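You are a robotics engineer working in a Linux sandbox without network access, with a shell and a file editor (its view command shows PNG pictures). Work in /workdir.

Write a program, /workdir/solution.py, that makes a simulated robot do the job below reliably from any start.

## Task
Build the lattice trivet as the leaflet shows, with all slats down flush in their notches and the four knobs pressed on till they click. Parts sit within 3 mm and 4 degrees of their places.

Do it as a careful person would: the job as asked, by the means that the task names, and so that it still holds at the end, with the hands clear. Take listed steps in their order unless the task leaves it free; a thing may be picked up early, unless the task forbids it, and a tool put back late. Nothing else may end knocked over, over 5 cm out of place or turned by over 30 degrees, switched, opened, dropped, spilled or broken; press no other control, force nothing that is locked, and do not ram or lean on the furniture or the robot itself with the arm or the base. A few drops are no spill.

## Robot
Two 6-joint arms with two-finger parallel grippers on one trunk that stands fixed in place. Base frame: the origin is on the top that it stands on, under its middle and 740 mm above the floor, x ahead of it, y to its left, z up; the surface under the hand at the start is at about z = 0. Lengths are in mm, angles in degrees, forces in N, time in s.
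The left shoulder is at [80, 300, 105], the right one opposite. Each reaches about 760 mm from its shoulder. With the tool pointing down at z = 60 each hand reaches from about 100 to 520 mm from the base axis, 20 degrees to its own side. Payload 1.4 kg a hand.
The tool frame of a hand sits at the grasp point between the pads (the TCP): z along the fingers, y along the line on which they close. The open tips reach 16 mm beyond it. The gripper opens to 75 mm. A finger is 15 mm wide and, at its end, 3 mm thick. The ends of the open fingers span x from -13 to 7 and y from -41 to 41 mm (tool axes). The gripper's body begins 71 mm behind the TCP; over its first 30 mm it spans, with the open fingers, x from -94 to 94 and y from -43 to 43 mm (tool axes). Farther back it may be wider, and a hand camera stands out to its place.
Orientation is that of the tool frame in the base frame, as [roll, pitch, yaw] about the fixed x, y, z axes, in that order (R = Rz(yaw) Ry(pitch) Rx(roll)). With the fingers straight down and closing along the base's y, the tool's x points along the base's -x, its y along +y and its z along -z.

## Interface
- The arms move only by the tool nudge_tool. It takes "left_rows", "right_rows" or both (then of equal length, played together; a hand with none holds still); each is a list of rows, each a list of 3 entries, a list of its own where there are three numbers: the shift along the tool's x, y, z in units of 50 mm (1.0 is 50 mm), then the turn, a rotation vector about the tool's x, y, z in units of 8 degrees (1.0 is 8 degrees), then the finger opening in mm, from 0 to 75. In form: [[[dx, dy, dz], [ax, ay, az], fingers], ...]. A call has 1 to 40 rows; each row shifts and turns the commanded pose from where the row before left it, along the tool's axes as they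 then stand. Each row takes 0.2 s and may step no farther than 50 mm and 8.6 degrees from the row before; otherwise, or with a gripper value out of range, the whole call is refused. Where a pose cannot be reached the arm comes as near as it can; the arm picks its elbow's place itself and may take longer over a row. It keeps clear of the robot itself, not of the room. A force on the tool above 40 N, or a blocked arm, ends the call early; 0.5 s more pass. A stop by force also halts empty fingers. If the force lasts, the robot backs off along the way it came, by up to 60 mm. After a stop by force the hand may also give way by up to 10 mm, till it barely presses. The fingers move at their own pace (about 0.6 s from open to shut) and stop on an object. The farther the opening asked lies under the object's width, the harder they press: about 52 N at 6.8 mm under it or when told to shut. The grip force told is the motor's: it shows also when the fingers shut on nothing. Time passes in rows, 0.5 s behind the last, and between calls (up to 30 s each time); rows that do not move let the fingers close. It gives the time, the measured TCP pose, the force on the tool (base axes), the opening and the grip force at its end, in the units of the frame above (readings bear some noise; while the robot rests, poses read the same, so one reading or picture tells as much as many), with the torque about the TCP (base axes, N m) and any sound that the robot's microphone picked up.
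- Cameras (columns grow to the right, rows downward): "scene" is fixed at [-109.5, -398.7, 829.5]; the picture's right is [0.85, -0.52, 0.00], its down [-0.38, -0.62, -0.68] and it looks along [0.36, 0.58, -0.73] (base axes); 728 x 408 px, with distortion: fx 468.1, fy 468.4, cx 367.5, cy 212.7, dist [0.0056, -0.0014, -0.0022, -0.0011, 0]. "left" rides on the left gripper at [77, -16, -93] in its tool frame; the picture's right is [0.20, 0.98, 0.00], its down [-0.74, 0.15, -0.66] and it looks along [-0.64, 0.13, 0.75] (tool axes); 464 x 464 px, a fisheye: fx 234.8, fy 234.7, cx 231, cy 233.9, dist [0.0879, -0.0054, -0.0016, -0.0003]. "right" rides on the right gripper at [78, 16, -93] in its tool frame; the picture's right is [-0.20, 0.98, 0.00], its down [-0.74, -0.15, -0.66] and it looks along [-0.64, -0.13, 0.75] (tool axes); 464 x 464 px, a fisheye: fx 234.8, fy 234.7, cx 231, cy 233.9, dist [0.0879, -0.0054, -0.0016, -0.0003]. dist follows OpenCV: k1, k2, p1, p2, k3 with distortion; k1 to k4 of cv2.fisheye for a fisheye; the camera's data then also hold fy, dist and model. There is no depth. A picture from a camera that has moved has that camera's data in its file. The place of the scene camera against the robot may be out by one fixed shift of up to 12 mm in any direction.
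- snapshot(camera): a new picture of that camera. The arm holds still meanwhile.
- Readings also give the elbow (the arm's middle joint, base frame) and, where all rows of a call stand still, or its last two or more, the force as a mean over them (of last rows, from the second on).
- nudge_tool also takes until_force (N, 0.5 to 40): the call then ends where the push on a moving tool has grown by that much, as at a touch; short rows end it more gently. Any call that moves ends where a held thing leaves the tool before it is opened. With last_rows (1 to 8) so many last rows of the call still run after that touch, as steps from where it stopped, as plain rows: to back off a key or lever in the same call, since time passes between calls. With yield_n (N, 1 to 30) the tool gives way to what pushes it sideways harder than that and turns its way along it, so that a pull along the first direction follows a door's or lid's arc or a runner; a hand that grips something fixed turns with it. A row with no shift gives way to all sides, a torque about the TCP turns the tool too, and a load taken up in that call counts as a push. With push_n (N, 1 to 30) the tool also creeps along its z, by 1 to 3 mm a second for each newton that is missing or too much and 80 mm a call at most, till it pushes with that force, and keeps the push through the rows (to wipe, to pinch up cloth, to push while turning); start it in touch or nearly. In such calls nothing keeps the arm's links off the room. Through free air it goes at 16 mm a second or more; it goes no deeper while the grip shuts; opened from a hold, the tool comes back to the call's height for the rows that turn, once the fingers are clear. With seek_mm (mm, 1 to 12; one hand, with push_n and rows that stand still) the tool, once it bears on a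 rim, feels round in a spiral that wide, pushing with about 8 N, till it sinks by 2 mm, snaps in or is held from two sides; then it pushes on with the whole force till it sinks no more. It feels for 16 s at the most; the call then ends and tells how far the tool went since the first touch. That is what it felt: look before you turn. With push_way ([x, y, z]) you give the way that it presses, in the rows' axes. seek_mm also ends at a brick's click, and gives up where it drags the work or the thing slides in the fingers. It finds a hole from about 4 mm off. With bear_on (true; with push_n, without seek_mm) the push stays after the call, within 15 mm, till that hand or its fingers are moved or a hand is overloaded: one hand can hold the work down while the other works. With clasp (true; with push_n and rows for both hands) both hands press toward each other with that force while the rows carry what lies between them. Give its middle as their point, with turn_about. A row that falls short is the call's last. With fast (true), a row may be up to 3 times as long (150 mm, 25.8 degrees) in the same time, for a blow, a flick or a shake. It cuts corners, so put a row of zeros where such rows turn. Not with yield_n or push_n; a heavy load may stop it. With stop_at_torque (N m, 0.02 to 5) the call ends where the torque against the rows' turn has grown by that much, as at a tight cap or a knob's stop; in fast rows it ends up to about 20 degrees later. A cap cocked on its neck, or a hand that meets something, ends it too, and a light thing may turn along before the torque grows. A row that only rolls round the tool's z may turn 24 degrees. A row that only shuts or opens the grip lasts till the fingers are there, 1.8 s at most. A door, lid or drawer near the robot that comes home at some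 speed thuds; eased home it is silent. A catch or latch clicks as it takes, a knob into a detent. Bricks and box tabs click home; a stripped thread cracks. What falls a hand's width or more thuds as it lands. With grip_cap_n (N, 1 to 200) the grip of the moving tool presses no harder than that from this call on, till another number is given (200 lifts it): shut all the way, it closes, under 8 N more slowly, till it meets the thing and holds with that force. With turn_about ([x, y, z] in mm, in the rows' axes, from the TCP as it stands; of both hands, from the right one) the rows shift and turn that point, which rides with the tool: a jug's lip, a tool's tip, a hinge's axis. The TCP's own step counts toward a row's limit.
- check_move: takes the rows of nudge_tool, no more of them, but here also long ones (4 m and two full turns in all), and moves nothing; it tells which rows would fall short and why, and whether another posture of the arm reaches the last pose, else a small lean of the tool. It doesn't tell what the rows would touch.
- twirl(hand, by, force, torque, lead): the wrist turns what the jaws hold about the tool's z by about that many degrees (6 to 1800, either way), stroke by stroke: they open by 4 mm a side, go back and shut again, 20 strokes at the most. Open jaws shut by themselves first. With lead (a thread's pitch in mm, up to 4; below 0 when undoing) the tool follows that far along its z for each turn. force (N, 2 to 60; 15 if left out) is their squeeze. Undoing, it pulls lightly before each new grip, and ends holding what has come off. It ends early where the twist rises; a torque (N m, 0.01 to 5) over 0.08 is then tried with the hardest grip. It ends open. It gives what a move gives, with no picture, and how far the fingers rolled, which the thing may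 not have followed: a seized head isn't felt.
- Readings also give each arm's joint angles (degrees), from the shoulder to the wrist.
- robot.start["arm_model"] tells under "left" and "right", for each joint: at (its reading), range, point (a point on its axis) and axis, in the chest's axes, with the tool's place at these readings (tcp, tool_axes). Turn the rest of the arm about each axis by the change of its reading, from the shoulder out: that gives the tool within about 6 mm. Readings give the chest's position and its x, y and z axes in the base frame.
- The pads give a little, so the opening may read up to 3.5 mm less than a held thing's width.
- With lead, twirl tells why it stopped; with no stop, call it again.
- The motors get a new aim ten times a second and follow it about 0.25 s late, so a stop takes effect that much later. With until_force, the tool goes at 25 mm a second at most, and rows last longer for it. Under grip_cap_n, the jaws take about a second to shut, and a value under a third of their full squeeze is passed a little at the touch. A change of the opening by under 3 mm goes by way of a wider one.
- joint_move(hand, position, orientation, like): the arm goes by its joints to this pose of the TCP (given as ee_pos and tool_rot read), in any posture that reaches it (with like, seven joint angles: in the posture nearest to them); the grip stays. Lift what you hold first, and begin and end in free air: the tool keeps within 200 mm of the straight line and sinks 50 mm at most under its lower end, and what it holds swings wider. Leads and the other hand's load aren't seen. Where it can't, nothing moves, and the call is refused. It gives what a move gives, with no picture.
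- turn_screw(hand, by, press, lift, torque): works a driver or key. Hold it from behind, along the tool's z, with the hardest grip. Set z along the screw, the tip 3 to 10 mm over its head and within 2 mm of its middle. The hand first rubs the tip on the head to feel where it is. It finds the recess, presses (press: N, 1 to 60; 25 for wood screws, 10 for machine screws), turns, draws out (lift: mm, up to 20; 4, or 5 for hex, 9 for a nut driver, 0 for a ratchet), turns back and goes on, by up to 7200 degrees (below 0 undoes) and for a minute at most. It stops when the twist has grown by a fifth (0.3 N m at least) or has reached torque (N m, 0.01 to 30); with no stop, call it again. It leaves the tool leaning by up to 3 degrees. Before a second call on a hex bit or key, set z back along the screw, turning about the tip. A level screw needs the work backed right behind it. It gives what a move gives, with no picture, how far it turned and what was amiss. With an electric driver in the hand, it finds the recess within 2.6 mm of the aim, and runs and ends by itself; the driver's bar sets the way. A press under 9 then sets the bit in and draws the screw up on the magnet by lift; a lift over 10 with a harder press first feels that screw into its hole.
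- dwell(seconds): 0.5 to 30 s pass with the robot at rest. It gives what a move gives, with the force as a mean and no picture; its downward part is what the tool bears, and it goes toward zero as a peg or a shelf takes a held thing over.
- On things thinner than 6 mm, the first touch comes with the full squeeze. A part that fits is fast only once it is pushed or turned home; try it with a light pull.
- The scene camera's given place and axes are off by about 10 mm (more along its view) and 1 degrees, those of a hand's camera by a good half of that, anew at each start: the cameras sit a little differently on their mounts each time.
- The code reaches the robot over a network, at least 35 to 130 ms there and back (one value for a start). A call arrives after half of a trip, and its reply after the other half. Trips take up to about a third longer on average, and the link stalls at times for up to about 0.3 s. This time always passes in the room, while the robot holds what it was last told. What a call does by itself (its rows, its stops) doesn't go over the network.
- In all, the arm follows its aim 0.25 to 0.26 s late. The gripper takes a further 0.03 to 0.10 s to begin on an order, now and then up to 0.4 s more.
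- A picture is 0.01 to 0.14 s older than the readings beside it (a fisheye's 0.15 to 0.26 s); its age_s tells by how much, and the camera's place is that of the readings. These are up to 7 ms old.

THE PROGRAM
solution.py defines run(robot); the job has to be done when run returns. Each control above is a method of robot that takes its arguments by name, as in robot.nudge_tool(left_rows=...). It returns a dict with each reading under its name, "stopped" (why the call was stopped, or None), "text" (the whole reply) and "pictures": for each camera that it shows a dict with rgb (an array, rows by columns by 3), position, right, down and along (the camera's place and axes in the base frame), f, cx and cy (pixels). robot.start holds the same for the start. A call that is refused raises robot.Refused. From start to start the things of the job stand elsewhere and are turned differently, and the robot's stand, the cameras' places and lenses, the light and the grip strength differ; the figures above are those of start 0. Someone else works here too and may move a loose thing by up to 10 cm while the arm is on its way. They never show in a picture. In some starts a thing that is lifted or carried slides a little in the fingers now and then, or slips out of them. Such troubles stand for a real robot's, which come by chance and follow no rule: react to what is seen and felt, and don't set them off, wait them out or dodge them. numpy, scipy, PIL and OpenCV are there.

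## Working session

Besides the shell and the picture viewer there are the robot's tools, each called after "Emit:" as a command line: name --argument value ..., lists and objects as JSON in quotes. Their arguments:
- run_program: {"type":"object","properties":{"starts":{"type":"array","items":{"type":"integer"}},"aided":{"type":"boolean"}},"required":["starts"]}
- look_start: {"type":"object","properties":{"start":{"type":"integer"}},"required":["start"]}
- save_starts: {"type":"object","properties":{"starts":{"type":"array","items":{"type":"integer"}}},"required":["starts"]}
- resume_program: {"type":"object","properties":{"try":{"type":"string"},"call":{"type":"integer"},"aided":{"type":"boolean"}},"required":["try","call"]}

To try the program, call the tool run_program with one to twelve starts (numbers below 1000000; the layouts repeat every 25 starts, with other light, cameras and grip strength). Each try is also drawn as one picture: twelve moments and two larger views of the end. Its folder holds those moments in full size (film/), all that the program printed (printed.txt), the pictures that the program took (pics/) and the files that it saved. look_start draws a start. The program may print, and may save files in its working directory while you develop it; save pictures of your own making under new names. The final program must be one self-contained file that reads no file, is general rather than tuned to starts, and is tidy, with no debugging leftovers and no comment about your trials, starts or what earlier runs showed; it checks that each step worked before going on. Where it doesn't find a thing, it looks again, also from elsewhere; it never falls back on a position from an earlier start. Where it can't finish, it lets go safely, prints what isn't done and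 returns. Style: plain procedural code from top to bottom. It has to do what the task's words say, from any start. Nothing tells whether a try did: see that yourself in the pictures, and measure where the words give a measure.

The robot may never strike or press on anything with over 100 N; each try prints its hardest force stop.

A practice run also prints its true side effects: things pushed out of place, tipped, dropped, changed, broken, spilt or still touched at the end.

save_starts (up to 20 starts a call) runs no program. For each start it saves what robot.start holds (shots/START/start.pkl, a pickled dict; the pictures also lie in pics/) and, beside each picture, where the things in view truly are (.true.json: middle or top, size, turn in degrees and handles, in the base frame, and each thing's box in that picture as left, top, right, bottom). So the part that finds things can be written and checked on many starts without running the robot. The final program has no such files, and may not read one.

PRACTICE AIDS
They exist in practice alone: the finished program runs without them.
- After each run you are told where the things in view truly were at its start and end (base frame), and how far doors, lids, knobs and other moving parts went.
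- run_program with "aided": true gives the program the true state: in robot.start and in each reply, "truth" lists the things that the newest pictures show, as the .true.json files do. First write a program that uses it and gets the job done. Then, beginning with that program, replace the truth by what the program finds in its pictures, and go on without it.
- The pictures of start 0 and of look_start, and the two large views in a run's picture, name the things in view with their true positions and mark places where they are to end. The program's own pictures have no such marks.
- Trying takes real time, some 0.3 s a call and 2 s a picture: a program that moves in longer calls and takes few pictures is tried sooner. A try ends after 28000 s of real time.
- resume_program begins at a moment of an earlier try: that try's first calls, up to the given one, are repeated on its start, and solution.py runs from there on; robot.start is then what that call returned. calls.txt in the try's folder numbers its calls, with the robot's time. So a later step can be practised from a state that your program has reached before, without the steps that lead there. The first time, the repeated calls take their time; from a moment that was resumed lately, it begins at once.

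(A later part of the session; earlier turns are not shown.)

```bash
cd /workdir; cat dev/p1_geom.py dev/p2_arm.py dev/p3_see.py
```

```text
"""Builds the lattice trivet: four long slats, three pale and two red short slats, four corner knobs.

Lengths are in mm and angles in degrees. A pose is a 4 x 4 matrix; most helpers also take stacks of them.
A slat's own x runs along it, and the origin of every part lies under its middle.
"""
from functools import cache
from itertools import islice, pairwise, permutations

import cv2
import numpy as np
from numpy.linalg import inv, norm
from scipy.optimize import least_squares
from scipy.spatial.transform import Rotation

FRAME_LENGTH, FRAME_WIDTH, RAIL_WIDTH, RAIL_HEIGHT = 250, 200, 18, 28
SLAT_WIDTH, SLAT_HEIGHT, NOTCH_WIDTH, CHAMFER = 12, 20, 12.8, 1.2
SEAT_HEIGHT, PIN_HEIGHT, KNOB_RADIUS = 8, 8, 11
LONG_SLOTS = np.array([-54., -18, 18, 54])
SHORT_SLOTS = np.array([-76., -38, 0, 38, 76])
PINS = np.array([[114., 91], [114, -91], [-114, -91], [-114, 91]])
END_RAIL, SIDE_RAIL = (FRAME_LENGTH - RAIL_WIDTH) / 2, (FRAME_WIDTH - RAIL_WIDTH) / 2
LENGTH = {'long': 250, 'pale': 200, 'red': 200, 'knob': 22}
COUNT = {'long': 4, 'pale': 3, 'red': 2, 'knob': 4}
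LEAFLET_WIDTH, LEAFLET_HEIGHT, LEAFLET_LEAN = 420, 297, 27


class Trouble(Exception):
    """A step did not work out."""


# ---------------------------------------------------------------- poses

def pose(shift=(0, 0, 0), turn=(0, 0, 0)):
    """The pose with this place and this rotation vector."""
    shift, turn = np.asarray(shift, float), np.asarray(turn, float)
    T = np.zeros(np.broadcast_shapes(shift.shape, turn.shape)[:-1] + (4, 4))
    matrices = Rotation.from_rotvec(np.radians(turn.reshape(-1, 3))).as_matrix()
    T[..., :3, :3] = matrices.reshape(turn.shape[:-1] + (3, 3))
    T[..., :3, 3] = shift
    T[..., 3, 3] = 1
    return T


def pose_of_axes(position, axes):
    return pose(position, np.degrees(Rotation.from_matrix(np.transpose(axes)).as_rotvec()))


def level(x, y, yaw, z=0):
    return pose([x, y, z], [0, 0, yaw])


def yaw_of(T):
    return np.degrees(np.arctan2(T[..., 1, 0], T[..., 0, 0]))


def wrap(angle, period=360):
    return (angle + period / 2) % period - period / 2


def apply(T, points):
    return np.asarray(points, float) @ np.swapaxes(T[..., :3, :3], -1, -2) + T[..., None, :3, 3]


def gap(A, B=np.eye(4)):
    """The shift and the rotation vector that lead from pose B to pose A."""
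    turn = A[..., :3, :3] @ np.swapaxes(B[..., :3, :3], -1, -2)
    vector = Rotation.from_matrix(turn.reshape(-1, 3, 3)).as_rotvec().reshape(turn.shape[:-1])
    return np.concatenate([A[..., :3, 3] - B[..., :3, 3], np.degrees(vector)], -1)


def grid(*axes):
    return np.stack(np.meshgrid(*axes, indexing='ij'), -1).reshape(-1, len(axes)).astype(float)


DOWN = pose(turn=[0, 180, 0])
HALF_TURN = pose(turn=[0, 0, 180])


# ---------------------------------------------------------------- arm model

JOINTS = [0, 1, 3, 4, 5, 6]
TIP = 16
FINGER_Z = np.array([16., 8, -4, -12, -25, -50])
FINGER_THICKNESS = np.array([2.5, 4.1, 6.1, 7.8, 13.2, 23.6])
FINGER_FRONT = 7
FINGER_BACK = np.array([-3.9, -11.4, -21, -26, -35, -55])
CAMERA_PLACE = {'left': [77, -16, -93], 'right': [77, 16, -93]}
BASE_PLATE = np.array([[-38, -100, 0], [38, 100, 20]])


def make_arm(start, name):
    model, chest = start['arm_model'][name], np.array(start['chest position'])
    axes = np.array(model['axis'])[JOINTS]
    arm = {'name': name, 'zero': np.array(model['at'])[JOINTS], 'range': np.array(model['range'])[JOINTS],
           'point': np.array(model['point'])[JOINTS] + chest, 'axis': axes / norm(axes, axis=1)[:, None],
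           'tool': pose_of_axes(model['tcp'] + chest, model['tool_axes']),
           'errors': np.zeros(9), 'lag': np.array([[.5, .7, .9, .7, .7, .7]] * 2),
           'known': False, 'opening': 75, 'load': None}
    take_reading(arm, start)
    arm['aim'] = arm['read']
    arm['goal'] = arm['q']
    arm['camera'] = arm['given camera'] = inv(arm['read']) @ given_camera(start['pictures'][name])
    return arm


def given_camera(picture):
    return pose_of_axes(picture['position'], [picture['right'], picture['down'], picture['along']])


def links(arm, q):
    """How each link has moved from where the arm model gives it."""
    moves, T = [], np.eye(4)
    for i, (point, axis) in enumerate(zip(arm['point'], arm['axis'])):
        T = T @ pose(point, (q[..., i, None] - arm['zero'][i]) * axis) @ pose(-point)
        moves.append(T)
    return np.stack(moves, -3)


def tool_pose(arm, q):
    return links(arm, q)[..., 5, :, :] @ arm['tool']


def pose_and_jacobian(arm, q):
    moves = links(arm, q)
    T = moves[..., 5, :, :] @ arm['tool']
    axes = (moves[..., :3, :3] @ arm['axis'][..., None])[..., 0]
    points = apply(moves, arm['point'][:, None])[..., 0, :]
    swing = np.radians(np.cross(axes, T[..., None, :3, 3] - points))
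    return T, np.swapaxes(np.concatenate([swing, axes], -1), -1, -2)


def bearing(arm, point):
    offset = point[..., :2] - arm['point'][0, :2]
    return np.degrees(np.arctan2(offset[..., 1], offset[..., 0]))


def distance(arm, point):
    return norm(point[..., :2] - arm['point'][0, :2], axis=-1)


def solve(arm, T, q=None):
    """The joint angles for tool pose T, and by how many degrees they keep off the joints' ends (below 0: out of reach)."""
    if q is None:
        q = np.zeros(T.shape[:-2] + (6,)) + [0, 15, 90, 60, 90, 0]
        q[..., 0] = -bearing(arm, T[..., :3, 3])
        q[..., 5] = wrap(yaw_of(T) + 180 + q[..., 0])
    for _ in range(40):
        now, J = pose_and_jacobian(arm, q)
        miss = gap(T, now)
        if abs(miss).max() < 1e-3:
            break
        Jt = np.swapaxes(J, -1, -2)
        step = np.linalg.solve(Jt @ J + 1e-3 * np.eye(6), Jt @ miss[..., None])[..., 0]
        q = q + step / np.maximum(1, abs(step).max(-1, keepdims=True) / 15)
        q[..., 2] = np.maximum(q[..., 2], 1)
    spare = np.minimum(q - arm['range'][:, 0], arm['range'][:, 1] - q).min(-1)
    return q, np.where(abs(miss).max(-1) < .1, spare, -1)


def joint_errors(arm, q, errors=None):
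    """True minus read joint angles: a fixed offset each, and sag that grows with the lever."""
    errors = arm['errors'] if errors is None else errors
    lever = pose_and_jacobian(arm, q)[1][..., 2, :] / 5
    return errors[:6] + np.r_[0, errors[6:], 0, 0] * lever


def take_reading(arm, reply):
    name = arm['name']
    turn = Rotation.from_euler('xyz', reply[name + '_tool_rot'], degrees=True)
    arm['read'] = pose(reply[name + '_ee_pos'], np.degrees(turn.as_rotvec()))
    arm['read q'] = solve(arm, arm['read'], np.array(reply[name + '_joint angles'])[JOINTS])[0]
    arm['q'] = arm['read q'] + joint_errors(arm, arm['read q'])
    arm['pose'] = tool_pose(arm, arm['q'])
    arm['width'] = reply[name + '_grip_width']


def motor_angles(arm, q):
    return q - joint_errors(arm, q - joint_errors(arm, q))


def polar_pose(arm, azimuth, radius, height, roll=0, lean=0):
    """A tool pose given from the arm's own axis; a lean points the fingers outwards."""
    azimuth, radius, height, roll, lean = np.broadcast_arrays(azimuth, radius, height, roll, lean)
    nil = 0 * azimuth
    return (pose(arm['point'][0] * [1, 1, 0], np.stack([nil, nil, azimuth], -1))
            @ pose(np.stack([radius, nil, height], -1), np.stack([nil, -lean, nil], -1))
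            @ pose(turn=np.stack([nil, nil, roll], -1)) @ DOWN)


# ---------------------------------------------------------------- shapes

def notched_bar(length, width, height, notches, floor):
    """Edges and solid boxes (low corner, high corner) of a bar along x whose notches open upwards."""
    half, lip = NOTCH_WIDTH / 2, height - CHAMFER
    outline = [(-length / 2, 0), (-length / 2, height)]
    for x in notches:
        outline += [(x - half - CHAMFER, height), (x - half, lip), (x - half, floor),
                    (x + half, floor), (x + half, lip), (x + half + CHAMFER, height)]
    outline += [(length / 2, height), (length / 2, 0)]
    edges = []
    for (x0, z0), (x1, z1) in zip(outline, outline[1:] + outline[:1]):
        edges += [[[x0, y, z0], [x1, y, z1]] for y in (-width / 2, width / 2)]
        edges += [[[x0, -width / 2, z0], [x0, width / 2, z0]]] * (z0 != lip)
    teeth = zip([-length / 2, *(notches + half)], [*(notches - half), length / 2])
    boxes = [[[a, -width / 2, 0], [b, width / 2, height]] for a, b in teeth]
    return {'edges': np.array(edges), 'boxes': np.array(boxes + [[[-length / 2, -width / 2, 0], [length / 2, width / 2, floor]]])}


def placed(shape, T):
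    """The shape at pose T, which turns it by right angles only."""
    return {'edges': apply(T, shape['edges']), 'boxes': np.sort(apply(T, shape['boxes']), axis=1)}


def joined(shapes):
    return {key: np.concatenate([shape[key] for shape in shapes]) for key in ('edges', 'boxes')}


def frame_shape():
    side = notched_bar(FRAME_LENGTH, RAIL_WIDTH, RAIL_HEIGHT, SHORT_SLOTS, SEAT_HEIGHT)
    end = notched_bar(FRAME_WIDTH - 2 * RAIL_WIDTH, RAIL_WIDTH, RAIL_HEIGHT, LONG_SLOTS, SEAT_HEIGHT)
    return joined([placed(side, level(0, y, 0)) for y in (SIDE_RAIL, -SIDE_RAIL)]
                  + [placed(end, level(x, 0, 90)) for x in (END_RAIL, -END_RAIL)])


def finger_lines(opening, side):
    """The front outer edge and the back inner edge of a finger, in the tool's axes."""
    front = np.column_stack([0 * FINGER_Z + FINGER_FRONT, side * (opening / 2 + FINGER_THICKNESS), FINGER_Z])
    return front, np.column_stack([FINGER_BACK, 0 * FINGER_Z + side * opening / 2, FINGER_Z])


def finger_shape(opening):
    lines = [line for side in (-1, 1) for line in finger_lines(opening, side)]
    edges = [[a, b] for line in lines for a, b in zip(line[:4], line[1:5])]
    return {'edges': np.array(edges), 'boxes': np.zeros((0, 2, 3))}


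FRAME = frame_shape()
SHORT_SLAT = placed(notched_bar(LENGTH['pale'], SLAT_WIDTH, SLAT_HEIGHT, LONG_SLOTS, SLAT_HEIGHT / 2),
                    pose([0, 0, SLAT_HEIGHT], [180, 0, 0]))
SHAPES = {'long': notched_bar(LENGTH['long'], SLAT_WIDTH, SLAT_HEIGHT, SHORT_SLOTS, SLAT_HEIGHT / 2),
          'pale': SHORT_SLAT, 'red': SHORT_SLAT}


def edge_points(edges, spacing):
    """Points along the edges, with the direction of the edge at each."""
    points, ways = [], []
    for a, b in edges:
        length = norm(b - a)
        count = int((length - 2) / spacing) + 1 if length > 3 else 0
        points += [a + (b - a) * (1 + (i + .5) / count * (length - 2)) / length for i in range(count)]
        ways += [(b - a) / length] * count
    return np.array(points), np.array(ways)


def hidden(points, eye, boxes):
    sight = (eye - points + 1e-9)[:, None]
    a, b = (boxes[:, 0] + .15 - points[:, None]) / sight, (boxes[:, 1] - .15 - points[:, None]) / sight
    enter, leave = np.minimum(a, b).max(2), np.maximum(a, b).min(2)
    return ((leave > enter) & (leave > 0) & (enter < 1)).any(1)


# ---------------------------------------------------------------- pictures

# log(red / green) and log(blue / green) against those of the table, and the spread of the first
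COLOURS = {'table': (0, 0, .07), 'knob': (.08, .25, .07), 'pale': (.23, -.1, .06),
           'frame': (.41, -.27, .08), 'long': (.37, .07, .08), 'red': (.82, -.02, .16)}
CHANNEL = {name: i for i, name in enumerate(COLOURS)}


def project(view, points):
    """Pixels of points given in the camera's axes."""
    k = view['dist']
    if view['model'] == 'fisheye':
        radius = norm(points[..., :2], axis=-1, keepdims=True) + 1e-9
        angle = np.minimum(np.arctan2(radius, points[..., 2:]), 1.6)
        flat = points[..., :2] / radius * angle * np.polyval([*k[3::-1], 1], angle ** 2)
    else:
        flat = points[..., :2] / np.maximum(points[..., 2:], 1)
        square = np.minimum((flat ** 2).sum(-1, keepdims=True), 2)
        tangential = np.array([k[3], k[2]])
        flat = flat * (np.polyval([k[4], k[1], k[0], 1], square) + 2 * flat @ tangential[:, None]) + square * tangential
    return flat * [view['f'], view['fy']] + [view['cx'], view['cy']]


def look_up(image, pixels):
    flat = pixels.reshape(-1, 2).astype(np.float32)
    rows = np.resize(flat, (len(flat) // 1024 + 1, 1024, 2))
    values = cv2.remap(image, rows, None, cv2.INTER_LINEAR, borderValue=0).reshape((-1,) + image.shape[2:])
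    return values[:len(flat)].reshape(pixels.shape[:-1] + image.shape[2:])


def blurred(image, sigma):
    return cv2.GaussianBlur(image.astype(np.float32), (0, 0), sigma)


def open_pixels(view, camera=None, opening=0):
    """1 where a picture shows the room, 0 at its rim and where it shows the camera's own hand."""
    mask = np.zeros(view['rgb'].shape[:2], np.uint8)
    mask[3:-3, 3:-3] = 1
    if camera is not None:
        rows, columns = np.indices(mask.shape)
        mask[np.hypot(columns - view['cx'], rows - view['cy']) > 1.1 * view['f']] = 0
        body = [[FINGER_FRONT, y * way, z] for z, way in ((-46, 1), (-250, -1)) for y in range(-90, 91, 10)]
        outlines = [np.round(project(view, apply(inv(camera), body))).astype(np.int32)]
        for side in (-1, 1):
            corners = np.vstack([*finger_lines(opening, side), [[FINGER_FRONT, side * opening / 2, TIP]]])
            outlines.append(cv2.convexHull(np.round(project(view, apply(inv(camera), corners))).astype(np.int32)))
        for outline in outlines:
            cv2.fillPoly(mask, [outline], 0)
            cv2.polylines(mask, [outline], True, 0, 5)
    return mask.astype(np.float32)


def colour_classes(view):
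    """For each pixel, how well it matches each of COLOURS, and how much brighter it is than the table."""
    light = np.log(blurred(view['rgb'], .6) + 4)
    hue = light[..., ::2] - light[..., 1:2]
    table = (view['open'] > 0) & (hue[..., 0] < .2) & (hue[..., 1] < -.1) & (light[..., 1] > 3.5)
    if table.sum() < 200:
        return np.zeros(hue.shape[:2] + (len(COLOURS),), np.float32), light[..., 1] * 0
    hue = hue - np.median(hue[table], 0)
    misses = [(((hue - middle) / [across, .1]) ** 2).sum(-1) / 2 for *middle, across in COLOURS.values()]
    match = np.exp(-np.stack(misses, -1)) * view['open'][..., None]
    return (match / (match.sum(-1, keepdims=True) + .02)).astype(np.float32), light[..., 1] - np.median(light[..., 1][table])


def pixels_and_normals(view, T, points, ways):
    pixels = project(view, apply(T, points))
    along = project(view, apply(T, points + ways)) - pixels
    length = norm(along, axis=-1, keepdims=True) + 1e-9
    return pixels, along[..., ::-1] * [-1, 1] / length, length[..., 0]


def nearest_edges(image, pixels, normals, reach):
    """How far along each normal the best colour edge lies, and how strong it is."""
    offsets = np.arange(-reach - 1, reach + 1.01, .5)
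    profile = look_up(image, pixels[:, None] + normals[:, None] * offsets[:, None])
    slope = norm(profile[:, 2:] - profile[:, :-2], axis=2)
    before, here, after = slope[:, :-2], slope[:, 1:-1], slope[:, 2:]
    offsets = offsets[2:-2]
    peaks = here * (here >= before) * (here >= after)
    best = np.arange(len(pixels)), np.argmax(peaks * np.exp(-(offsets / reach) ** 2), 1)
    fine = (before[best] - after[best]) / (before[best] - 2 * here[best] + after[best] - 1e-9)
    return offsets[best[1]] + np.clip(fine, -2, 2) / 4, peaks[best]


def fit_outline(view, outline, T, spread, reaches=(4, 3, 2, 1.5, 1.5)):
    """Draws an outline onto the picture's edges, starting at pose T in the camera's axes.

    outline(eye) gives the points that are in sight and their directions. spread tells how far the pose may be off
    along and about its own axes. Returns the pose and how many points, and which share of them, lie on an edge.
    """
    image, change = blurred(view['rgb'], .6), np.zeros(6)
    for reach in reaches:
        now = T @ pose(change[:3], change[3:])
        points, ways = outline(inv(now)[:3, 3])
        pixels, normals, length = pixels_and_normals(view, now, points, ways)
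        usable = (look_up(view['open'], pixels) > .99) & (length > .2)
        if usable.sum() < 8:
            return now, 0, 0
        points, pixels, normals = points[usable], pixels[usable], normals[usable]
        offsets, strength = nearest_edges(image, pixels, normals, reach)
        weights = np.clip((strength - 4) / 16, 0, 1)
        probes = change + np.eye(6) * .01
        moved = project(view, apply(T @ pose(probes[:, :3], probes[:, 3:]), points))
        J, step = ((moved - pixels) * normals).sum(-1).T / .01, np.zeros(6)
        prior = np.diag(1 / np.square(spread))
        for _ in range(6):
            trust = weights / (1 + ((J @ step - offsets) / (reach / 4)) ** 2)
            step = np.linalg.solve((J.T * trust) @ J + prior, (J.T * trust) @ offsets - prior @ change)
        change = change + step
    hits = (abs(J @ step - offsets) < .7) & (weights > .1)
    return T @ pose(change[:3], change[3:]), hits.sum(), hits.mean()


def outline_of(shape, cover=None, spacing=2):
    """The outline of a shape for fit_outline; cover is a further shape that hides parts of it."""
    points, ways = edge_points(shape['edges'], spacing)
    boxes = joined([shape, cover])['boxes'] if cover else shape['boxes']

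    def in_sight(eye):
        seen = ~hidden(points, eye, boxes)
        return points[seen], ways[seen]
    return in_sight


def ball_outline(eye):
    """The outline of a knob for fit_outline."""
    sight = eye - [0, 0, KNOB_RADIUS]
    ahead, sine = sight / norm(sight), KNOB_RADIUS / norm(sight)
    across = np.cross(ahead, [0, 1, 0]) / norm(np.cross(ahead, [0, 1, 0]))
    angles = np.linspace(0, 2 * np.pi, 72, endpoint=False)[:, None]
    spokes = np.cos(angles) * across + np.sin(angles) * np.cross(ahead, across)
    return KNOB_RADIUS * (spokes * np.sqrt(1 - sine ** 2) + ahead * sine + [0, 0, 1]), np.cross(ahead, spokes)


def search(score, spread, rounds=15, count=300):
    """The six numbers that score best, found by drawing ever closer around the best of each round."""
    random = np.random.default_rng(0)
    mean, cover = np.zeros(6), np.diag(np.square(spread, dtype=float))
    for done in range(rounds):
        draws = random.multivariate_normal(mean, cover, count)
        best = draws[np.argsort(-score(draws, done / rounds))[:count // 10]]
        cover = .7 * (best - mean).T @ (best - mean) / len(best) + .3 * cover
        mean = best.mean(0)
    return mean


def camera_on_hand(arm, views):
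    """Where the hand's camera truly sits, from the open fingers, which stay put while the room goes by."""
    view = dict(views[0], rgb=np.mean([view['rgb'] for view in views], 0))
    view['open'] = open_pixels(view)
    shape = finger_shape(75)
    points, ways = edge_points(shape['edges'], 4)
    shifts = grid(np.arange(-20, 21, 1.3), np.arange(-13, 14, 1.3), np.arange(-22, 21, 2))
    poses = inv(arm['given camera']) @ pose(shifts)
    pixels, normals, _ = pixels_and_normals(view, poses, points, ways)
    image = blurred(np.log(view['rgb'] + 8), 1)
    steps = norm(look_up(image, pixels + 2 * normals) - look_up(image, pixels - 2 * normals), axis=-1)
    T, _, share = fit_outline(view, outline_of(shape, spacing=1), poses[np.argmax(np.sqrt(steps).sum(1))],
                              [5, 5, 5, .6, .6, .6], (3, 2, 2, 1.5, 1.5))
    return inv(T), share
```

```bash
cd /workdir; cat dev/p4_move.py dev/p5_find.py
```

```text
# ---------------------------------------------------------------- moving

def rows_for(arm, aims):
    steps = gap(inv(np.concatenate([[arm['aim']], aims[:-1]])) @ aims)
    return [[list(step[:3] / 50), list(step[3:] / 8), float(arm['opening'])] for step in steps]


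def send(cell, arm, angles):
    """Plays one row for each set of motor angles."""
    aims = tool_pose(arm, np.array(angles))
    rows = rows_for(arm, aims)
    for first in range(0, len(rows), 40):
        reply = cell['robot'].nudge_tool(**{arm['name'] + '_rows': rows[first:first + 40]})
        arm['aim'] = aims[first:first + 40][-1]
        take_reading(arm, reply)
        if reply['stopped']:
            arm['goal'] = arm['q']
            anchor(cell, arm)
            raise Trouble('the move was stopped: %s' % reply['stopped'])
    return reply


def anchor(cell, arm):
    """Rows are relative, so their errors add up: this ties the robot's aim to the arm's goal again."""
    angles = motor_angles(arm, arm['goal'])
    arm['aim'] = tool_pose(arm, angles)
    try:
        take_reading(arm, cell['robot'].joint_move(
            hand=arm['name'], position=list(arm['aim'][:3, 3]), like=list(np.insert(angles, 2, 0)),
            orientation=list(Rotation.from_matrix(arm['aim'][:3, :3]).as_euler('xyz', degrees=True))))
    except cell['robot'].Refused:
        pass


def follow(cell, arm, path, free=True):
    """Runs through true joint angles, leading each joint by the lag that its friction causes.

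    A move through free air also teaches how large that lag is.
    """
    path = np.array(path)
    steps = np.diff(path, axis=0, prepend=[arm['goal']])
    way = np.clip(steps / .04, -1, 1)
    angles = motor_angles(arm, path)
    led = angles + way * np.where(way > 0, arm['lag'][0], arm['lag'][1])
    arm['goal'] = path[-1]
    reply = send(cell, arm, [*led, led[-1], led[-1], led[-1], angles[-1]])
    if free:
        short = np.clip((angles[-1] - arm['read q']) * way[-1], -1, 1) * (abs(steps[-4:].sum(0)) > .6)
        arm['lag'] = np.clip(arm['lag'] + .35 * short * [way[-1] > 0, way[-1] < 0], -1, 2.5)
    return reply


def eased(count):
    return np.sin(np.linspace(0, 1, count + 1)[1:] * np.pi * .9 - np.pi / 2) / 1.951 + .51256


def swing(arm, a, b):
    """Joint angles for the rows of a move from a to b by the joints, on which the height changes evenly."""
    poses = tool_pose(arm, np.linspace(a, b, 12))
    steps = gap(poses[1:], poses[:-1])
    count = max(norm(steps[:, :3], axis=1).max() * 11 / 22, norm(steps[:, 3:], axis=1).max() * 11 / 4, 3)
    parts = eased(int(count) + 1)
    path = a + parts[:, None] * (b - a)
    between = tool_pose(arm, path)
    between[:, 2, 3] = np.interp(parts, [0, 1], poses[[0, -1], 2, 3])
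    path, spare = solve(arm, between, path)
    return path if spare.min() >= 0 else None


def straight(arm, q, T, pace=8):
    """Joint angles for the rows of a straight move from joint angles q to tool pose T."""
    begin = tool_pose(arm, q)
    way = gap(T, begin)
    parts = np.linspace(0, 1, int(max(norm(way[:3]) / pace, norm(way[3:]) / 3, 2)) + 2)[1:, None] * way
    poses = pose(parts[:, :3] + begin[:3, 3], parts[:, 3:]) @ pose(turn=gap(begin)[3:])
    path, spare = solve(arm, poses, np.tile(q, (len(poses), 1)))
    if spare.min() < 0:
        raise Trouble('a pose is out of reach')
    return path


def run_up(cell, arm, q):
    """Arrives at q from above with every joint sliding, which stick and slip spoil least."""
    J = pose_and_jacobian(arm, q)[1]
    ways = grid([1], [1], *[[-1, 1]] * 4) * [1.1, 1.1 + 6 / abs(J[2, 1]), 1.1, 1.1, 1.1, 1.1]
    moved = ways @ J.T
    way = ways[np.argmin(norm(moved[:, :2], axis=1) + 2 * norm(moved[:, 3:], axis=1) + moved[:, 2] / 2)]
    back = np.linspace(arm['goal'], q - way, 3)[1:]
    return follow(cell, arm, [*back, back[-1], *np.linspace(q - way, q, 5)[1:]])


def set_fingers(cell, arm, opening):
    arm['opening'] = opening
    return send(cell, arm, [motor_angles(arm, arm['goal'])] * 5)


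# ---------------------------------------------------------------- finding things

CELL = 2.5
LOWZ, HIGHZ = 4, 16
MAP = np.stack(np.meshgrid(np.arange(-100, 830, CELL), np.arange(-400, 800, CELL), 0, indexing='ij'), -1)[:, :, 0]
SHEET = pose(turn=[0, LEAFLET_LEAN, 0])
MAST_FOOT = np.array([[-50, -50, 0], [50, 50, 70]])
LEAFLET_BOX = np.array([[0, -LEAFLET_WIDTH / 2, 0], [120, LEAFLET_WIDTH / 2, LEAFLET_HEIGHT]])


def make_view(picture, arm=None):
    view = dict(picture, pose=given_camera(picture), arm=arm)
    if arm:
        view['opening'], view['read q'] = arm['width'], arm['read q']
    develop(view)
    return view


def develop(view):
    """Works out what depends on the calibration."""
    arm = view['arm']
    view['open'] = open_pixels(view, arm['camera'], view['opening']) if arm else open_pixels(view)
    view['classes'], view['bright'] = colour_classes(view)
    if arm:
        view['pose'] = camera_pose(view, arm['errors'])


def camera_pose(view, errors):
    arm = view['arm']
    return tool_pose(arm, view['read q'] + joint_errors(arm, view['read q'], errors)) @ arm['camera']


def pixels_of(view, points):
    return project(view, apply(inv(view['pose']), points))


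def find_leaflet(views):
    """The pose of the middle of the leaflet's lower edge, x pointing behind it: white inside its rim, not outside."""
    def rim(inset):
        half, top = LEAFLET_WIDTH / 2 - inset, LEAFLET_HEIGHT - inset
        return np.vstack([grid([0], np.linspace(-half, half, 9), [inset, top]),
                          grid([0], [-half, half], np.linspace(inset, top, 6)[1:-1])])

    def score(places, margin):
        points = apply(SHEET, np.vstack([rim(margin), rim(-margin)]))
        sunk = points[:, 2] < 0
        points[sunk] = points[sunk] * [0, 1, 0] - [margin, 0, 0]
        points = apply(pose(places * [1, 1, 0], places * [0, 0, 1]), points)
        total = 0
        for view, white in zip(views, whites):
            inner, outer = np.split(look_up(blurred(white, margin / 8), pixels_of(view, points)), 2, 1)
            total = total + (inner - outer).sum(1)
        return total

    whites = [view['classes'][..., CHANNEL['knob']] * np.clip(view['bright'] * 4 + 1.2, 0, 1) for view in views]
    places = grid(np.arange(200, 760, 24), np.arange(-400, 700, 30), np.arange(-84, 85, 7))
    places = places[np.argsort(-score(places, 22))[:12]]
    places = (places[:, None] + grid(*[np.arange(-12, 13, 6)] * 2, np.arange(-4, 5, 2))).reshape(-1, 3)
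    places = places[np.argmax(score(places, 10))] + grid(*[np.arange(-8, 9, 2)] * 2, np.arange(-3, 3.1, .75))
    scores = score(places, 6)
    return level(*places[np.argmax(scores)]), scores.max()


def add_to_map(cell, view, fresh=True):
    """Lays a view onto the map, which holds the colour classes as seen from above.

    A thing stands where its colour shows both low and high over the table. Steep views count most, and a fresh one
    outweighs the older ones.
    """
    eye = view['pose'][:3, 3]
    weight = np.clip((eye[2] - SLAT_HEIGHT / 2) / norm(eye - MAP, axis=-1), 0, 1) ** 4
    seen = weight > 2e-3
    points, to_sheet = MAP[seen], inv(cell['leaflet'] @ SHEET)
    pixels = pixels_of(view, points + [[[0, 0, LOWZ]], [[0, 0, HIGHZ]]])
    robot = [MAST_FOOT] + [BASE_PLATE + cell[name]['point'][0] * [1, 1, 0] for name in ('left', 'right')]
    clear = look_up(view['open'], pixels).min(0) > .99
    clear[clear] = ~(hidden(points[clear], eye, np.array(robot) + [[-6], [6]]) | hidden(
        apply(to_sheet, points[clear]), (to_sheet @ view['pose'])[:3, 3], LEAFLET_BOX[None] + [[-6], [6]]))
    seen[seen], pixels = clear, pixels[:, clear]
    both = look_up(view['classes'], pixels)
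    both[..., CHANNEL['knob']] *= np.clip(look_up(view['bright'], pixels) * 2 + 2.4, 0, 1)
    classes = both.min(0)
    classes[:, CHANNEL['table']] = both[..., CHANNEL['table']].max(0)
    new, old = weight[seen][:, None], cell['weight'][seen]
    if fresh:
        old = np.minimum(old, np.maximum(.03, .4 - 2 * new))
    cell['map'][seen] = (old * cell['map'][seen] + new * classes) / (old + new)
    cell['weight'][seen] = old + new


def clear_map(cell):
    cell['map'] = np.zeros(MAP.shape[:2] + (len(COLOURS),), np.float32)
    cell['weight'] = np.zeros(MAP.shape[:2] + (1,))


def footprint(T, half_length, half_width):
    """The cells of the map inside a rectangle."""
    local = apply(inv(level(*T[:2, 3], yaw_of(T))), MAP)
    return (abs(local[..., 0]) < half_length) & (abs(local[..., 1]) < half_width)


def best_matches(plane, template, size, yaws):
    """For each cell of a map, the best match of template(along, across) and its yaw."""
    offsets = np.arange(-(size // CELL), size // CELL + 1) * CELL
    x, y = np.meshgrid(offsets, offsets, indexing='ij')
    best, best_yaw = np.full(plane.shape, -1.), np.zeros(plane.shape)
    for yaw in yaws:
        c, s = np.cos(np.radians(yaw)), np.sin(np.radians(yaw))
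        kernel = template(abs(c * x + s * y), abs(c * y - s * x))
        match = cv2.filter2D(plane, -1, kernel / kernel.clip(0).sum(), borderType=cv2.BORDER_REPLICATE)
        best_yaw[match > best] = yaw
        best = np.maximum(best, match)
    return best, best_yaw


def find_frame(cell):
    def rails(along, across):
        outward = np.maximum(along - END_RAIL, across - SIDE_RAIL)
        return 1.5 * (abs(outward) < 10) - .5 * (abs(outward) < 28)

    match, yaws = best_matches(cell['map'][..., CHANNEL['frame']], rails, 190, np.arange(0, 180, 4))
    best = np.unravel_index(np.argmax(match), match.shape)
    return level(*MAP[best][:2], yaws[best])


def table_top(cell):
    """The cells of the map that lie well within the table's edges."""
    _, labels, stats, _ = cv2.connectedComponentsWithStats((cell['map'][..., CHANNEL['table']] > .7).astype(np.uint8))
    bare = (labels > 0) & (stats[labels, cv2.CC_STAT_AREA] > 1500)
    top = np.zeros(bare.shape, np.uint8)
    if bare.any():
        cv2.fillConvexPoly(top, cv2.convexHull(cv2.findNonZero(bare.astype(np.uint8))), 1)
    return cv2.erode(top, np.ones((13, 13))) > 0


def find_parts(cell, kind):
    """The loose parts of a kind that the map shows, the plainest first."""
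    half = LENGTH[kind] / 2

    def slat(along, across):
        return 1.5 * (along < half) * (across < 6) - .5 * (along < half + 15) * (across < 16)

    def knob(along, across):
        return 1.15 * (np.hypot(along, across) < 9) - .15 * (np.hypot(along, across) < 30)

    plane = cell['map'][..., CHANNEL[kind]] - .3 * cell['map'][..., CHANNEL['table']]
    if kind == 'long':
        plane = plane + .5 * cell['map'][..., CHANNEL['frame']]
    plane[footprint(cell['frame'], FRAME_LENGTH / 2 + 3, FRAME_WIDTH / 2 + 3) | ~table_top(cell)] = -.3
    left, top, width, height = cv2.boundingRect((blurred(plane, 1) > .4).astype(np.uint8))
    window = np.s_[max(top - 8, 0):top + height + 8, max(left - 8, 0):left + width + 8]
    match, yaws = np.zeros((2,) + plane.shape)
    search_for = (knob, 30, [0]) if kind == 'knob' else (slat, half + 20, np.arange(0, 180, 2.5))
    match[window], yaws[window] = best_matches(plane[window], *search_for)
    match[blurred(cell['map'][..., CHANNEL['table']], 35 / CELL) < .2] = 0
    for dud in cell['duds']:
        match[footprint(dud, 25, 15)] = 0
    parts = []
    while match.max() > .4 and len(parts) < COUNT[kind] + 2:
        best = np.unravel_index(np.argmax(match), match.shape)
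        T = level(*MAP[best][:2], yaws[best])
        spine = apply(T, grid(np.linspace(-half, half, 20), [0], [0]))
        if all(np.mean(norm(spine[:, None] - part['spine'], axis=2).min(1) < 14) < .25 for part in parts):
            parts.append({'kind': kind, 'pose': T, 'match': match[best], 'spine': spine})
        match[footprint(T, half * .6 + 14, 16)] = 0
    return parts


def list_parts(cell):
    """Notes the loose parts that are left, of each kind no more than there can be."""
    cell['parts'] = []
    for kind, count in COUNT.items():
        count -= sum(built == kind for built, _ in cell['built'])
        cell['parts'] += find_parts(cell, kind)[:count] if count else []


def fit_colour(view, kind, T, spread, pivot):
    """Moves a pose in the camera's axes, along and about the pivot's axes, until the thing covers its colour."""
    eye = inv(T)[:3, 3]
    if kind == 'knob':
        ball, ways = ball_outline(eye)
        rim = ball - [0, 0, KNOB_RADIUS]
        inside, outside = np.vstack([ball - rim * .15, ball - rim * .5]), ball + rim * .2
    else:
        boxes = (FRAME if kind == 'frame' else SHAPES[kind])['boxes']
        far, top = boxes[:, 1].max(0), boxes[:, 1, 2].max() - .5
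        step = (4, 4) if kind == 'frame' else (2, 1.5)
        points = grid(*[np.arange(-far[i] - 14.3, far[i] + 15, step[i]) for i in (0, 1)], [top])
        covered = hidden(eye + (points - eye) * eye[2] / (eye[2] - top), eye, boxes)
        inside = points[((points[:, None] > boxes[:, 0]) & (points[:, None] < boxes[:, 1])).all(2).any(1)]
        outside = points[~covered & ((abs(points[:, :2]) > far[:2] - RAIL_WIDTH - 15).any(1))]
    points, weights = apply(inv(pivot) @ T, np.vstack([inside, outside])), np.r_[[1] * len(inside), [-.5] * len(outside)]
    colour = 2 * view['classes'][..., CHANNEL[kind]] - view['open']
    planes = [blurred(colour, sigma) for sigma in (4, 2.5, 1.2)]
    some = np.random.default_rng(0).permutation(len(points))[:400]

    def score(draws, progress, picked=some):
        moved = apply(pivot @ pose(draws[:, :3], draws[:, 3:]), points[picked])
        return look_up(planes[int(progress * 3)], project(view, moved)) @ weights[picked]
    change = search(score, spread, count=35 * np.count_nonzero(spread))
    if kind in SHAPES:
        slid = change + np.outer(np.arange(-45, 46), [*pose(turn=change[3:])[:3, 0], 0, 0, 0])
        change = slid[np.argmax(score(slid, .9, np.s_[:]) - .002 * slid[:, 0] ** 2)]
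    return pivot @ pose(change[:3], change[3:]) @ inv(pivot) @ T


def colour_share(view, kind, T):
    """Which share of a thing's top shows its colour, and which share of that top is in the picture."""
    if kind == 'knob':
        points = (ball_outline(inv(T)[:3, 3])[0] + [0, 0, KNOB_RADIUS]) / 2
    else:
        boxes = (FRAME if kind == 'frame' else SHAPES[kind])['boxes']
        tops = boxes[boxes[:, 1, 2] == boxes[:, 1, 2].max()]
        points = np.vstack([low + (high - low) * grid(np.linspace(.15, .85, max(3, int(high[0] - low[0]) // 6)), [.3, .7], [1])
                            for low, high in tops])
    pixels = project(view, apply(T, points))
    seen = look_up(view['open'], pixels)
    return look_up(view['classes'][..., CHANNEL[kind]], pixels).sum() / (seen.sum() + 1e-6), seen.mean()


def measure(view, kind, T, rough, fine, cover=None):
    """The pose of a part in a picture, or None if it isn't near T. rough and fine tell how far T may be off."""
    T = inv(view['pose']) @ T
    if np.any(rough):
        T = fit_colour(view, kind, T, rough, T)
    outline = ball_outline if kind == 'knob' else outline_of(SHAPES[kind], cover)
    T, hits, share = fit_outline(view, outline, T, fine)
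    colour, seen = colour_share(view, kind, T)
    good = hits > 12 and share > .35 and colour > .55 and seen > .15
    return view['pose'] @ T if good else None


def calibrate(arm, views, frame, doubt):
    """Fits the arm's joint errors to views of the resting frame, whose place is known within doubt.

    Returns the frame's pose and in how many views it was seen.
    """
    seen = []
    for view in views:
        T = inv(view['pose']) @ frame
        if look_up(view['open'], project(view, apply(T, FRAME['edges'][:, 0]))).mean() > .4:
            T = fit_colour(view, 'frame', T, [8, 8, 8, 3, 3, 3], np.eye(4))
            T, hits, share = fit_outline(view, outline_of(FRAME), T, [9, 9, 9, 3, 3, 3])
            if share > .45 and hits > 300:
                seen.append((view, T))

    def misses(x):
        place = frame @ level(*x[9:])
        gaps = [gap(camera_pose(view, x[:9]), place @ inv(T)) * [1, 1, 1, 3, 3, 3] for view, T in seen]
        return np.concatenate([*gaps, x[:9] / [1, 2, 2, 2, 2, 2, 1.5, 1.5, 1.5], x[9:] / doubt])
    best = least_squares(misses, np.r_[arm['errors'], 0, 0, 0], loss='soft_l1', f_scale=2)
    arm['errors'] = best.x[:9]
    for view in views:
        view['pose'] = camera_pose(view, arm['errors'])
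    return frame @ level(*best.x[9:]), len(seen)
```

```bash
cd /workdir; cat dev/p6_plan.py
```

```text
# ---------------------------------------------------------------- keeping clear

def hand_points(arm, opening):
    """Points on the fingers, the gripper's body and the camera, in the tool's axes."""
    fingers = [np.column_stack([x, side * y, FINGER_Z]) for side in (-1, 1)
               for x in (0 * FINGER_Z + FINGER_FRONT, FINGER_BACK)
               for y in (0 * FINGER_Z + opening / 2, FINGER_THICKNESS + opening / 2)]
    camera = grid(*[[-14, 14]] * 3) @ arm['given camera'][:3, :3].T + CAMERA_PLACE[arm['name']]
    return np.vstack([*fingers, camera, grid([-94, -60, -25, 7], [-43, 0, 43], [-71, -101]),
                      grid([-50, -15], [-61, 61], [-71, -101]), [[50, 0, -125], [25, 0, -150]]])


def spheres(arm, q, opening, load=None):
    """Middles and radii of spheres that cover the hand, its load, the wrist and the forearm."""
    points = hand_points(arm, opening)
    if load:
        half = LENGTH[load['kind']] / 2
        points = np.vstack([points, apply(load['pose'], grid(np.linspace(-half, half, 11), [-6, 6], [0, SLAT_HEIGHT]))])
    moves = links(arm, q)
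    motor = arm['point'][4] + np.array([[-35], [-5], [25]]) * arm['axis'][4]
    middles = [apply(moves[..., 5, :, :] @ arm['tool'], points), apply(moves[..., 3, :, :], motor),
               apply(moves[..., 2, :, :], np.linspace(arm['point'][2], arm['point'][3], 6))]
    return np.concatenate(middles, -2), np.r_[[0] * len(points), [35] * 3, [40] * 6]


def tall_boxes(cell, arm):
    """What stands around, each as a pose, a box's low and high corner and the distance to keep from it."""
    other = cell['right' if arm['name'] == 'left' else 'left']
    upright = [(np.eye(4), 20, 62), (np.eye(4), 900, 36), (pose(other['point'][0] * [1, 1, 0]), 300, 80)]
    return ([(cell['leaflet'] @ SHEET, *LEAFLET_BOX, 16), (other['pose'], [-94, -61, -200], [94, 61, TIP], 25)]
            + [(foot, [0, 0, 0], [0, 0, height], radius) for foot, height, radius in upright]
            + [(pose(middle), [0, 0, 0], [0, 0, 0], 65) for middle in spheres(other, other['q'], 0)[0][-9:]])


def low_boxes(cell, parts, margin, frame=True):
    """The same for the table and what lies on it."""
    boxes = [(np.eye(4), [-2000, -2000, -100], [2000, 2000, 0], margin)]
    boxes += [(pose(cell[name]['point'][0] * [1, 1, 0]), *BASE_PLATE, margin) for name in ('left', 'right')]
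    if frame:
        boxes += [(cell['frame'], [-FRAME_LENGTH / 2, -FRAME_WIDTH / 2, 0],
                   [FRAME_LENGTH / 2, FRAME_WIDTH / 2, trivet_height(cell)], margin)]
    for part in parts:
        half = LENGTH[part['kind']] / 2
        if part['kind'] == 'knob':
            boxes += [(part['pose'], [0, 0, half], [0, 0, half], half + margin)]
        else:
            boxes += [(part['pose'], [-half, -SLAT_WIDTH / 2, 0], [half, SLAT_WIDTH / 2, SLAT_HEIGHT], margin)]
    return boxes


def trivet_height(cell):
    return RAIL_HEIGHT + (2 * KNOB_RADIUS if any(kind == 'knob' for kind, _ in cell['built']) else PIN_HEIGHT)


def clearance(arm, q, opening, boxes, load=None):
    """For the arm's own shoulder and for each box, how much farther off the arm keeps than it has to."""
    middles, radii = spheres(arm, q, opening, load)
    shoulder = pose(arm['point'][0] * [1, 1, 0], q[..., :1] * arm['axis'][0])
    rooms = []
    for T, low, high, margin in [(shoulder, [-30, -20, 0], [50, 20, 150], 4), *boxes]:
        local = apply(inv(T), middles)
        beyond = np.maximum(low - local, local - high)
        rooms.append((norm(beyond.clip(0), axis=-1) + beyond.max(-1).clip(None, 0) - radii).min(-1) - margin)
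    return np.stack(rooms, -1)


def in_reach(cell, arm, path):
    """Whether the robot itself agrees to a path."""
    picked = np.unique(np.linspace(0, len(path) - 1, 40).round().astype(int))
    rows = rows_for(arm, tool_pose(arm, motor_angles(arm, path[picked])))
    return 'short' not in cell['robot'].check_move(**{arm['name'] + '_rows': rows})['text']


def travel(cell, arm, q, onward=None):
    """Goes to joint angles q, if need be by way of poses nearer to the arm's base. onward must be in reach from there."""
    boxes = tall_boxes(cell, arm) + low_boxes(cell, cell['parts'], 8, cell['frame'] is not None)
    stops = [arm['goal'], q]
    opening = max(arm['width'], arm['opening'])
    wanted = np.r_[20, [0] * len(boxes)]
    least = np.minimum(wanted, clearance(arm, np.array(stops), opening, boxes, arm['load']).min(0) - 2)
    for end in tool_pose(arm, np.array(stops)):
        azimuth = bearing(arm, end[:3, 3])
        roll = wrap(yaw_of(end) + 180 - azimuth)
        near, spare = solve(arm, polar_pose(arm, azimuth, *grid([215, 285], [end[2, 3], 125], [roll, roll / 2]).T))
        stops += list(near[spare > 2])

    @cache
    def leg(a, b):
        path = swing(arm, stops[a], stops[b])
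        return path if path is not None and (clearance(arm, path, opening, boxes, arm['load']) >= least).all() else None

    ways = [(0, *between, 1) for count in range(3) for between in permutations(range(2, len(stops)), count)]
    ways.sort(key=lambda way: sum(15 + abs(stops[a] - stops[b]).max() for a, b in pairwise(way)))
    free = (way for way in ways if all(leg(a, b) is not None for a, b in pairwise(way)))
    for way in islice(free, 6):
        path = np.vstack([leg(a, b) for a, b in pairwise(way)])
        if in_reach(cell, arm, path if onward is None else np.vstack([path, onward])):
            return follow(cell, arm, path)
    raise Trouble('there is no free way')


# ---------------------------------------------------------------- choosing grips

GRIP_HEIGHT = {'long': 11.5, 'pale': 14, 'red': 14, 'knob': KNOB_RADIUS}
GAPE = {'long': 28, 'pale': 28, 'red': 28, 'knob': 38}


def grips_for(kind, final):
    """Tool poses in a part's axes, and what each costs. Only the final ones let the part be put into the frame."""
    if kind == 'knob':
        offsets, leans = {0: 0}, np.arange(-15, 21, 5) if final else np.arange(-52, 21, 4)
    elif final:
        offsets, leans = {-19: 0, 19: 6} if kind == 'long' else {-36: 0, 0: 5, 36: 10}, np.arange(-15, 16, 5)
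    else:
        offsets = {x: abs(x) / 10 for x in np.arange(-95, 96, 19 if kind != 'long' else 38) if abs(x) < LENGTH[kind] / 2 - 10}
        leans = np.arange(-36, 21, 6)
    x, lean = grid(list(offsets), leans).T
    nil, steep = 0 * x, np.clip(-lean / 45, 0, 1)
    pad = np.column_stack([-2.5 + 3.5 * steep, nil, 9 + 2.5 * steep])
    grips = pose(np.column_stack([x, nil, nil + GRIP_HEIGHT[kind]])) @ DOWN @ pose(turn=np.column_stack([nil, lean, nil])) @ pose(-pad)
    return grips, np.repeat(list(offsets.values()), len(leans)) + abs(lean) / 2


def holds(cell, arm, kind, T, grips, low):
    """The ways to hold a part at pose T: for each grip the cost of the best one, and the part's pose that goes with it.

    A slat is the same after half a turn, and a knob after any.
    """
    turned = T @ pose(turn=grid([0], [0], np.arange(0, 360, 10 if kind == 'knob' else 180)))
    tools = turned[:, None] @ grips
    q, spare = solve(arm, tools)
    over, spare_over = solve(arm, pose([0, 0, carry_height(cell) - T[2, 3]]) @ tools, q)
    tall = np.minimum(clearance(arm, q, GAPE[kind], tall_boxes(cell, arm)), clearance(arm, over, 75, tall_boxes(cell, arm)))
    near = clearance(arm, q, GAPE[kind], low)[..., 1:].min(-1)
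    spare = np.minimum(spare, spare_over)
    cost = (12 - spare).clip(0) + (35 - tall[..., 0]).clip(0) + (15 - tall[..., 1:].min(-1)).clip(0) + 2 * (2 - near).clip(0)
    cost = cost + abs(q[..., 5]) / 40 + abs(over - arm['goal']).max(-1) / 60
    cost[(spare < 2.5) | (tall.min(-1) < 0) | (near < -3)] = np.inf
    return cost.min(0), turned[cost.argmin(0)]


def carry_height(cell):
    """How high the underside of a part is carried."""
    return trivet_height(cell) + 14


def best_grip(cell, arm, part, grips, costs):
    """The cheapest way to take a part, with costs added for the grips."""
    usable = np.isfinite(costs)
    if not usable.any():
        return {'cost': np.inf}
    low = low_boxes(cell, [other for other in cell['parts'] if other is not part], 1)
    cost, poses = holds(cell, arm, part['kind'], part['pose'], grips[usable], low)
    best = np.argmin(cost + costs[usable])
    return {'arm': arm, 'part': part, 'pose': poses[best], 'grip': grips[usable][best], 'spot': None,
            'cost': (cost + costs[usable])[best]}


def free_spots(cell, part):
    """Poses on bare table within the left arm's easy reach, the nearest to the part first."""
    azimuth, radius, turn = grid(np.arange(-75, 106, 6), np.arange(200, 441, 40),
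                                 [0] if part['kind'] == 'knob' else [0, -30, 30, -60, 60]).T
    places = polar_pose(cell['left'], azimuth, radius, 0, turn) @ DOWN
    bare = cv2.distanceTransform((cell['map'][..., CHANNEL['table']] > .6).astype(np.uint8), cv2.DIST_L2, 3) * CELL
    spines = apply(places, grid(np.linspace(-.5, .5, 11) * LENGTH[part['kind']], [0], [0]))
    places = places[look_up(bare, (spines - MAP[0, 0])[..., 1::-1] / CELL).min(1) > 24]
    return places[np.argsort(norm(places[:, :2, 3] - part['pose'][:2, 3], axis=1))]


def plan_fetch(cell, kind, place):
    """Which part to take, with which arm and grip. A part that lies badly is first moved to a spot on the table."""
    left, parts = cell['left'], [part for part in cell['parts'] if part['kind'] == kind]
    final, costs = grips_for(kind, True)
    costs = costs + holds(cell, left, kind, cell['frame'] @ place, final, low_boxes(cell, [], 1, False))[0]
    plans = [best_grip(cell, left, part, final, costs + 40 * (.8 - part['match']).clip(0)) for part in parts]
    if any(plan['cost'] < np.inf for plan in plans):
        return min(plans, key=lambda plan: plan['cost'])
    grips, extra = grips_for(kind, False)
    for arm in (left, cell['right']):
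        for part in sorted(parts, key=lambda part: distance(left, part['pose'][:3, 3])):
            others = [other for other in cell['parts'] if other is not part]
            taking = extra + holds(cell, arm, kind, part['pose'], grips, low_boxes(cell, others, 1))[0]
            best = np.argsort(taking)[:min(8, np.isfinite(taking).sum())]
            for spot in free_spots(cell, part)[:150 * (len(best) > 0)]:
                putting = holds(cell, arm, kind, spot, grips[best], low_boxes(cell, others, 1))[0]
                if putting.min() < 15 and best_grip(cell, left, dict(part, pose=spot), final, costs)['cost'] < costs.min() + 15:
                    return dict(best_grip(cell, arm, part, grips[best], extra[best] + putting), spot=spot)
    return None
```

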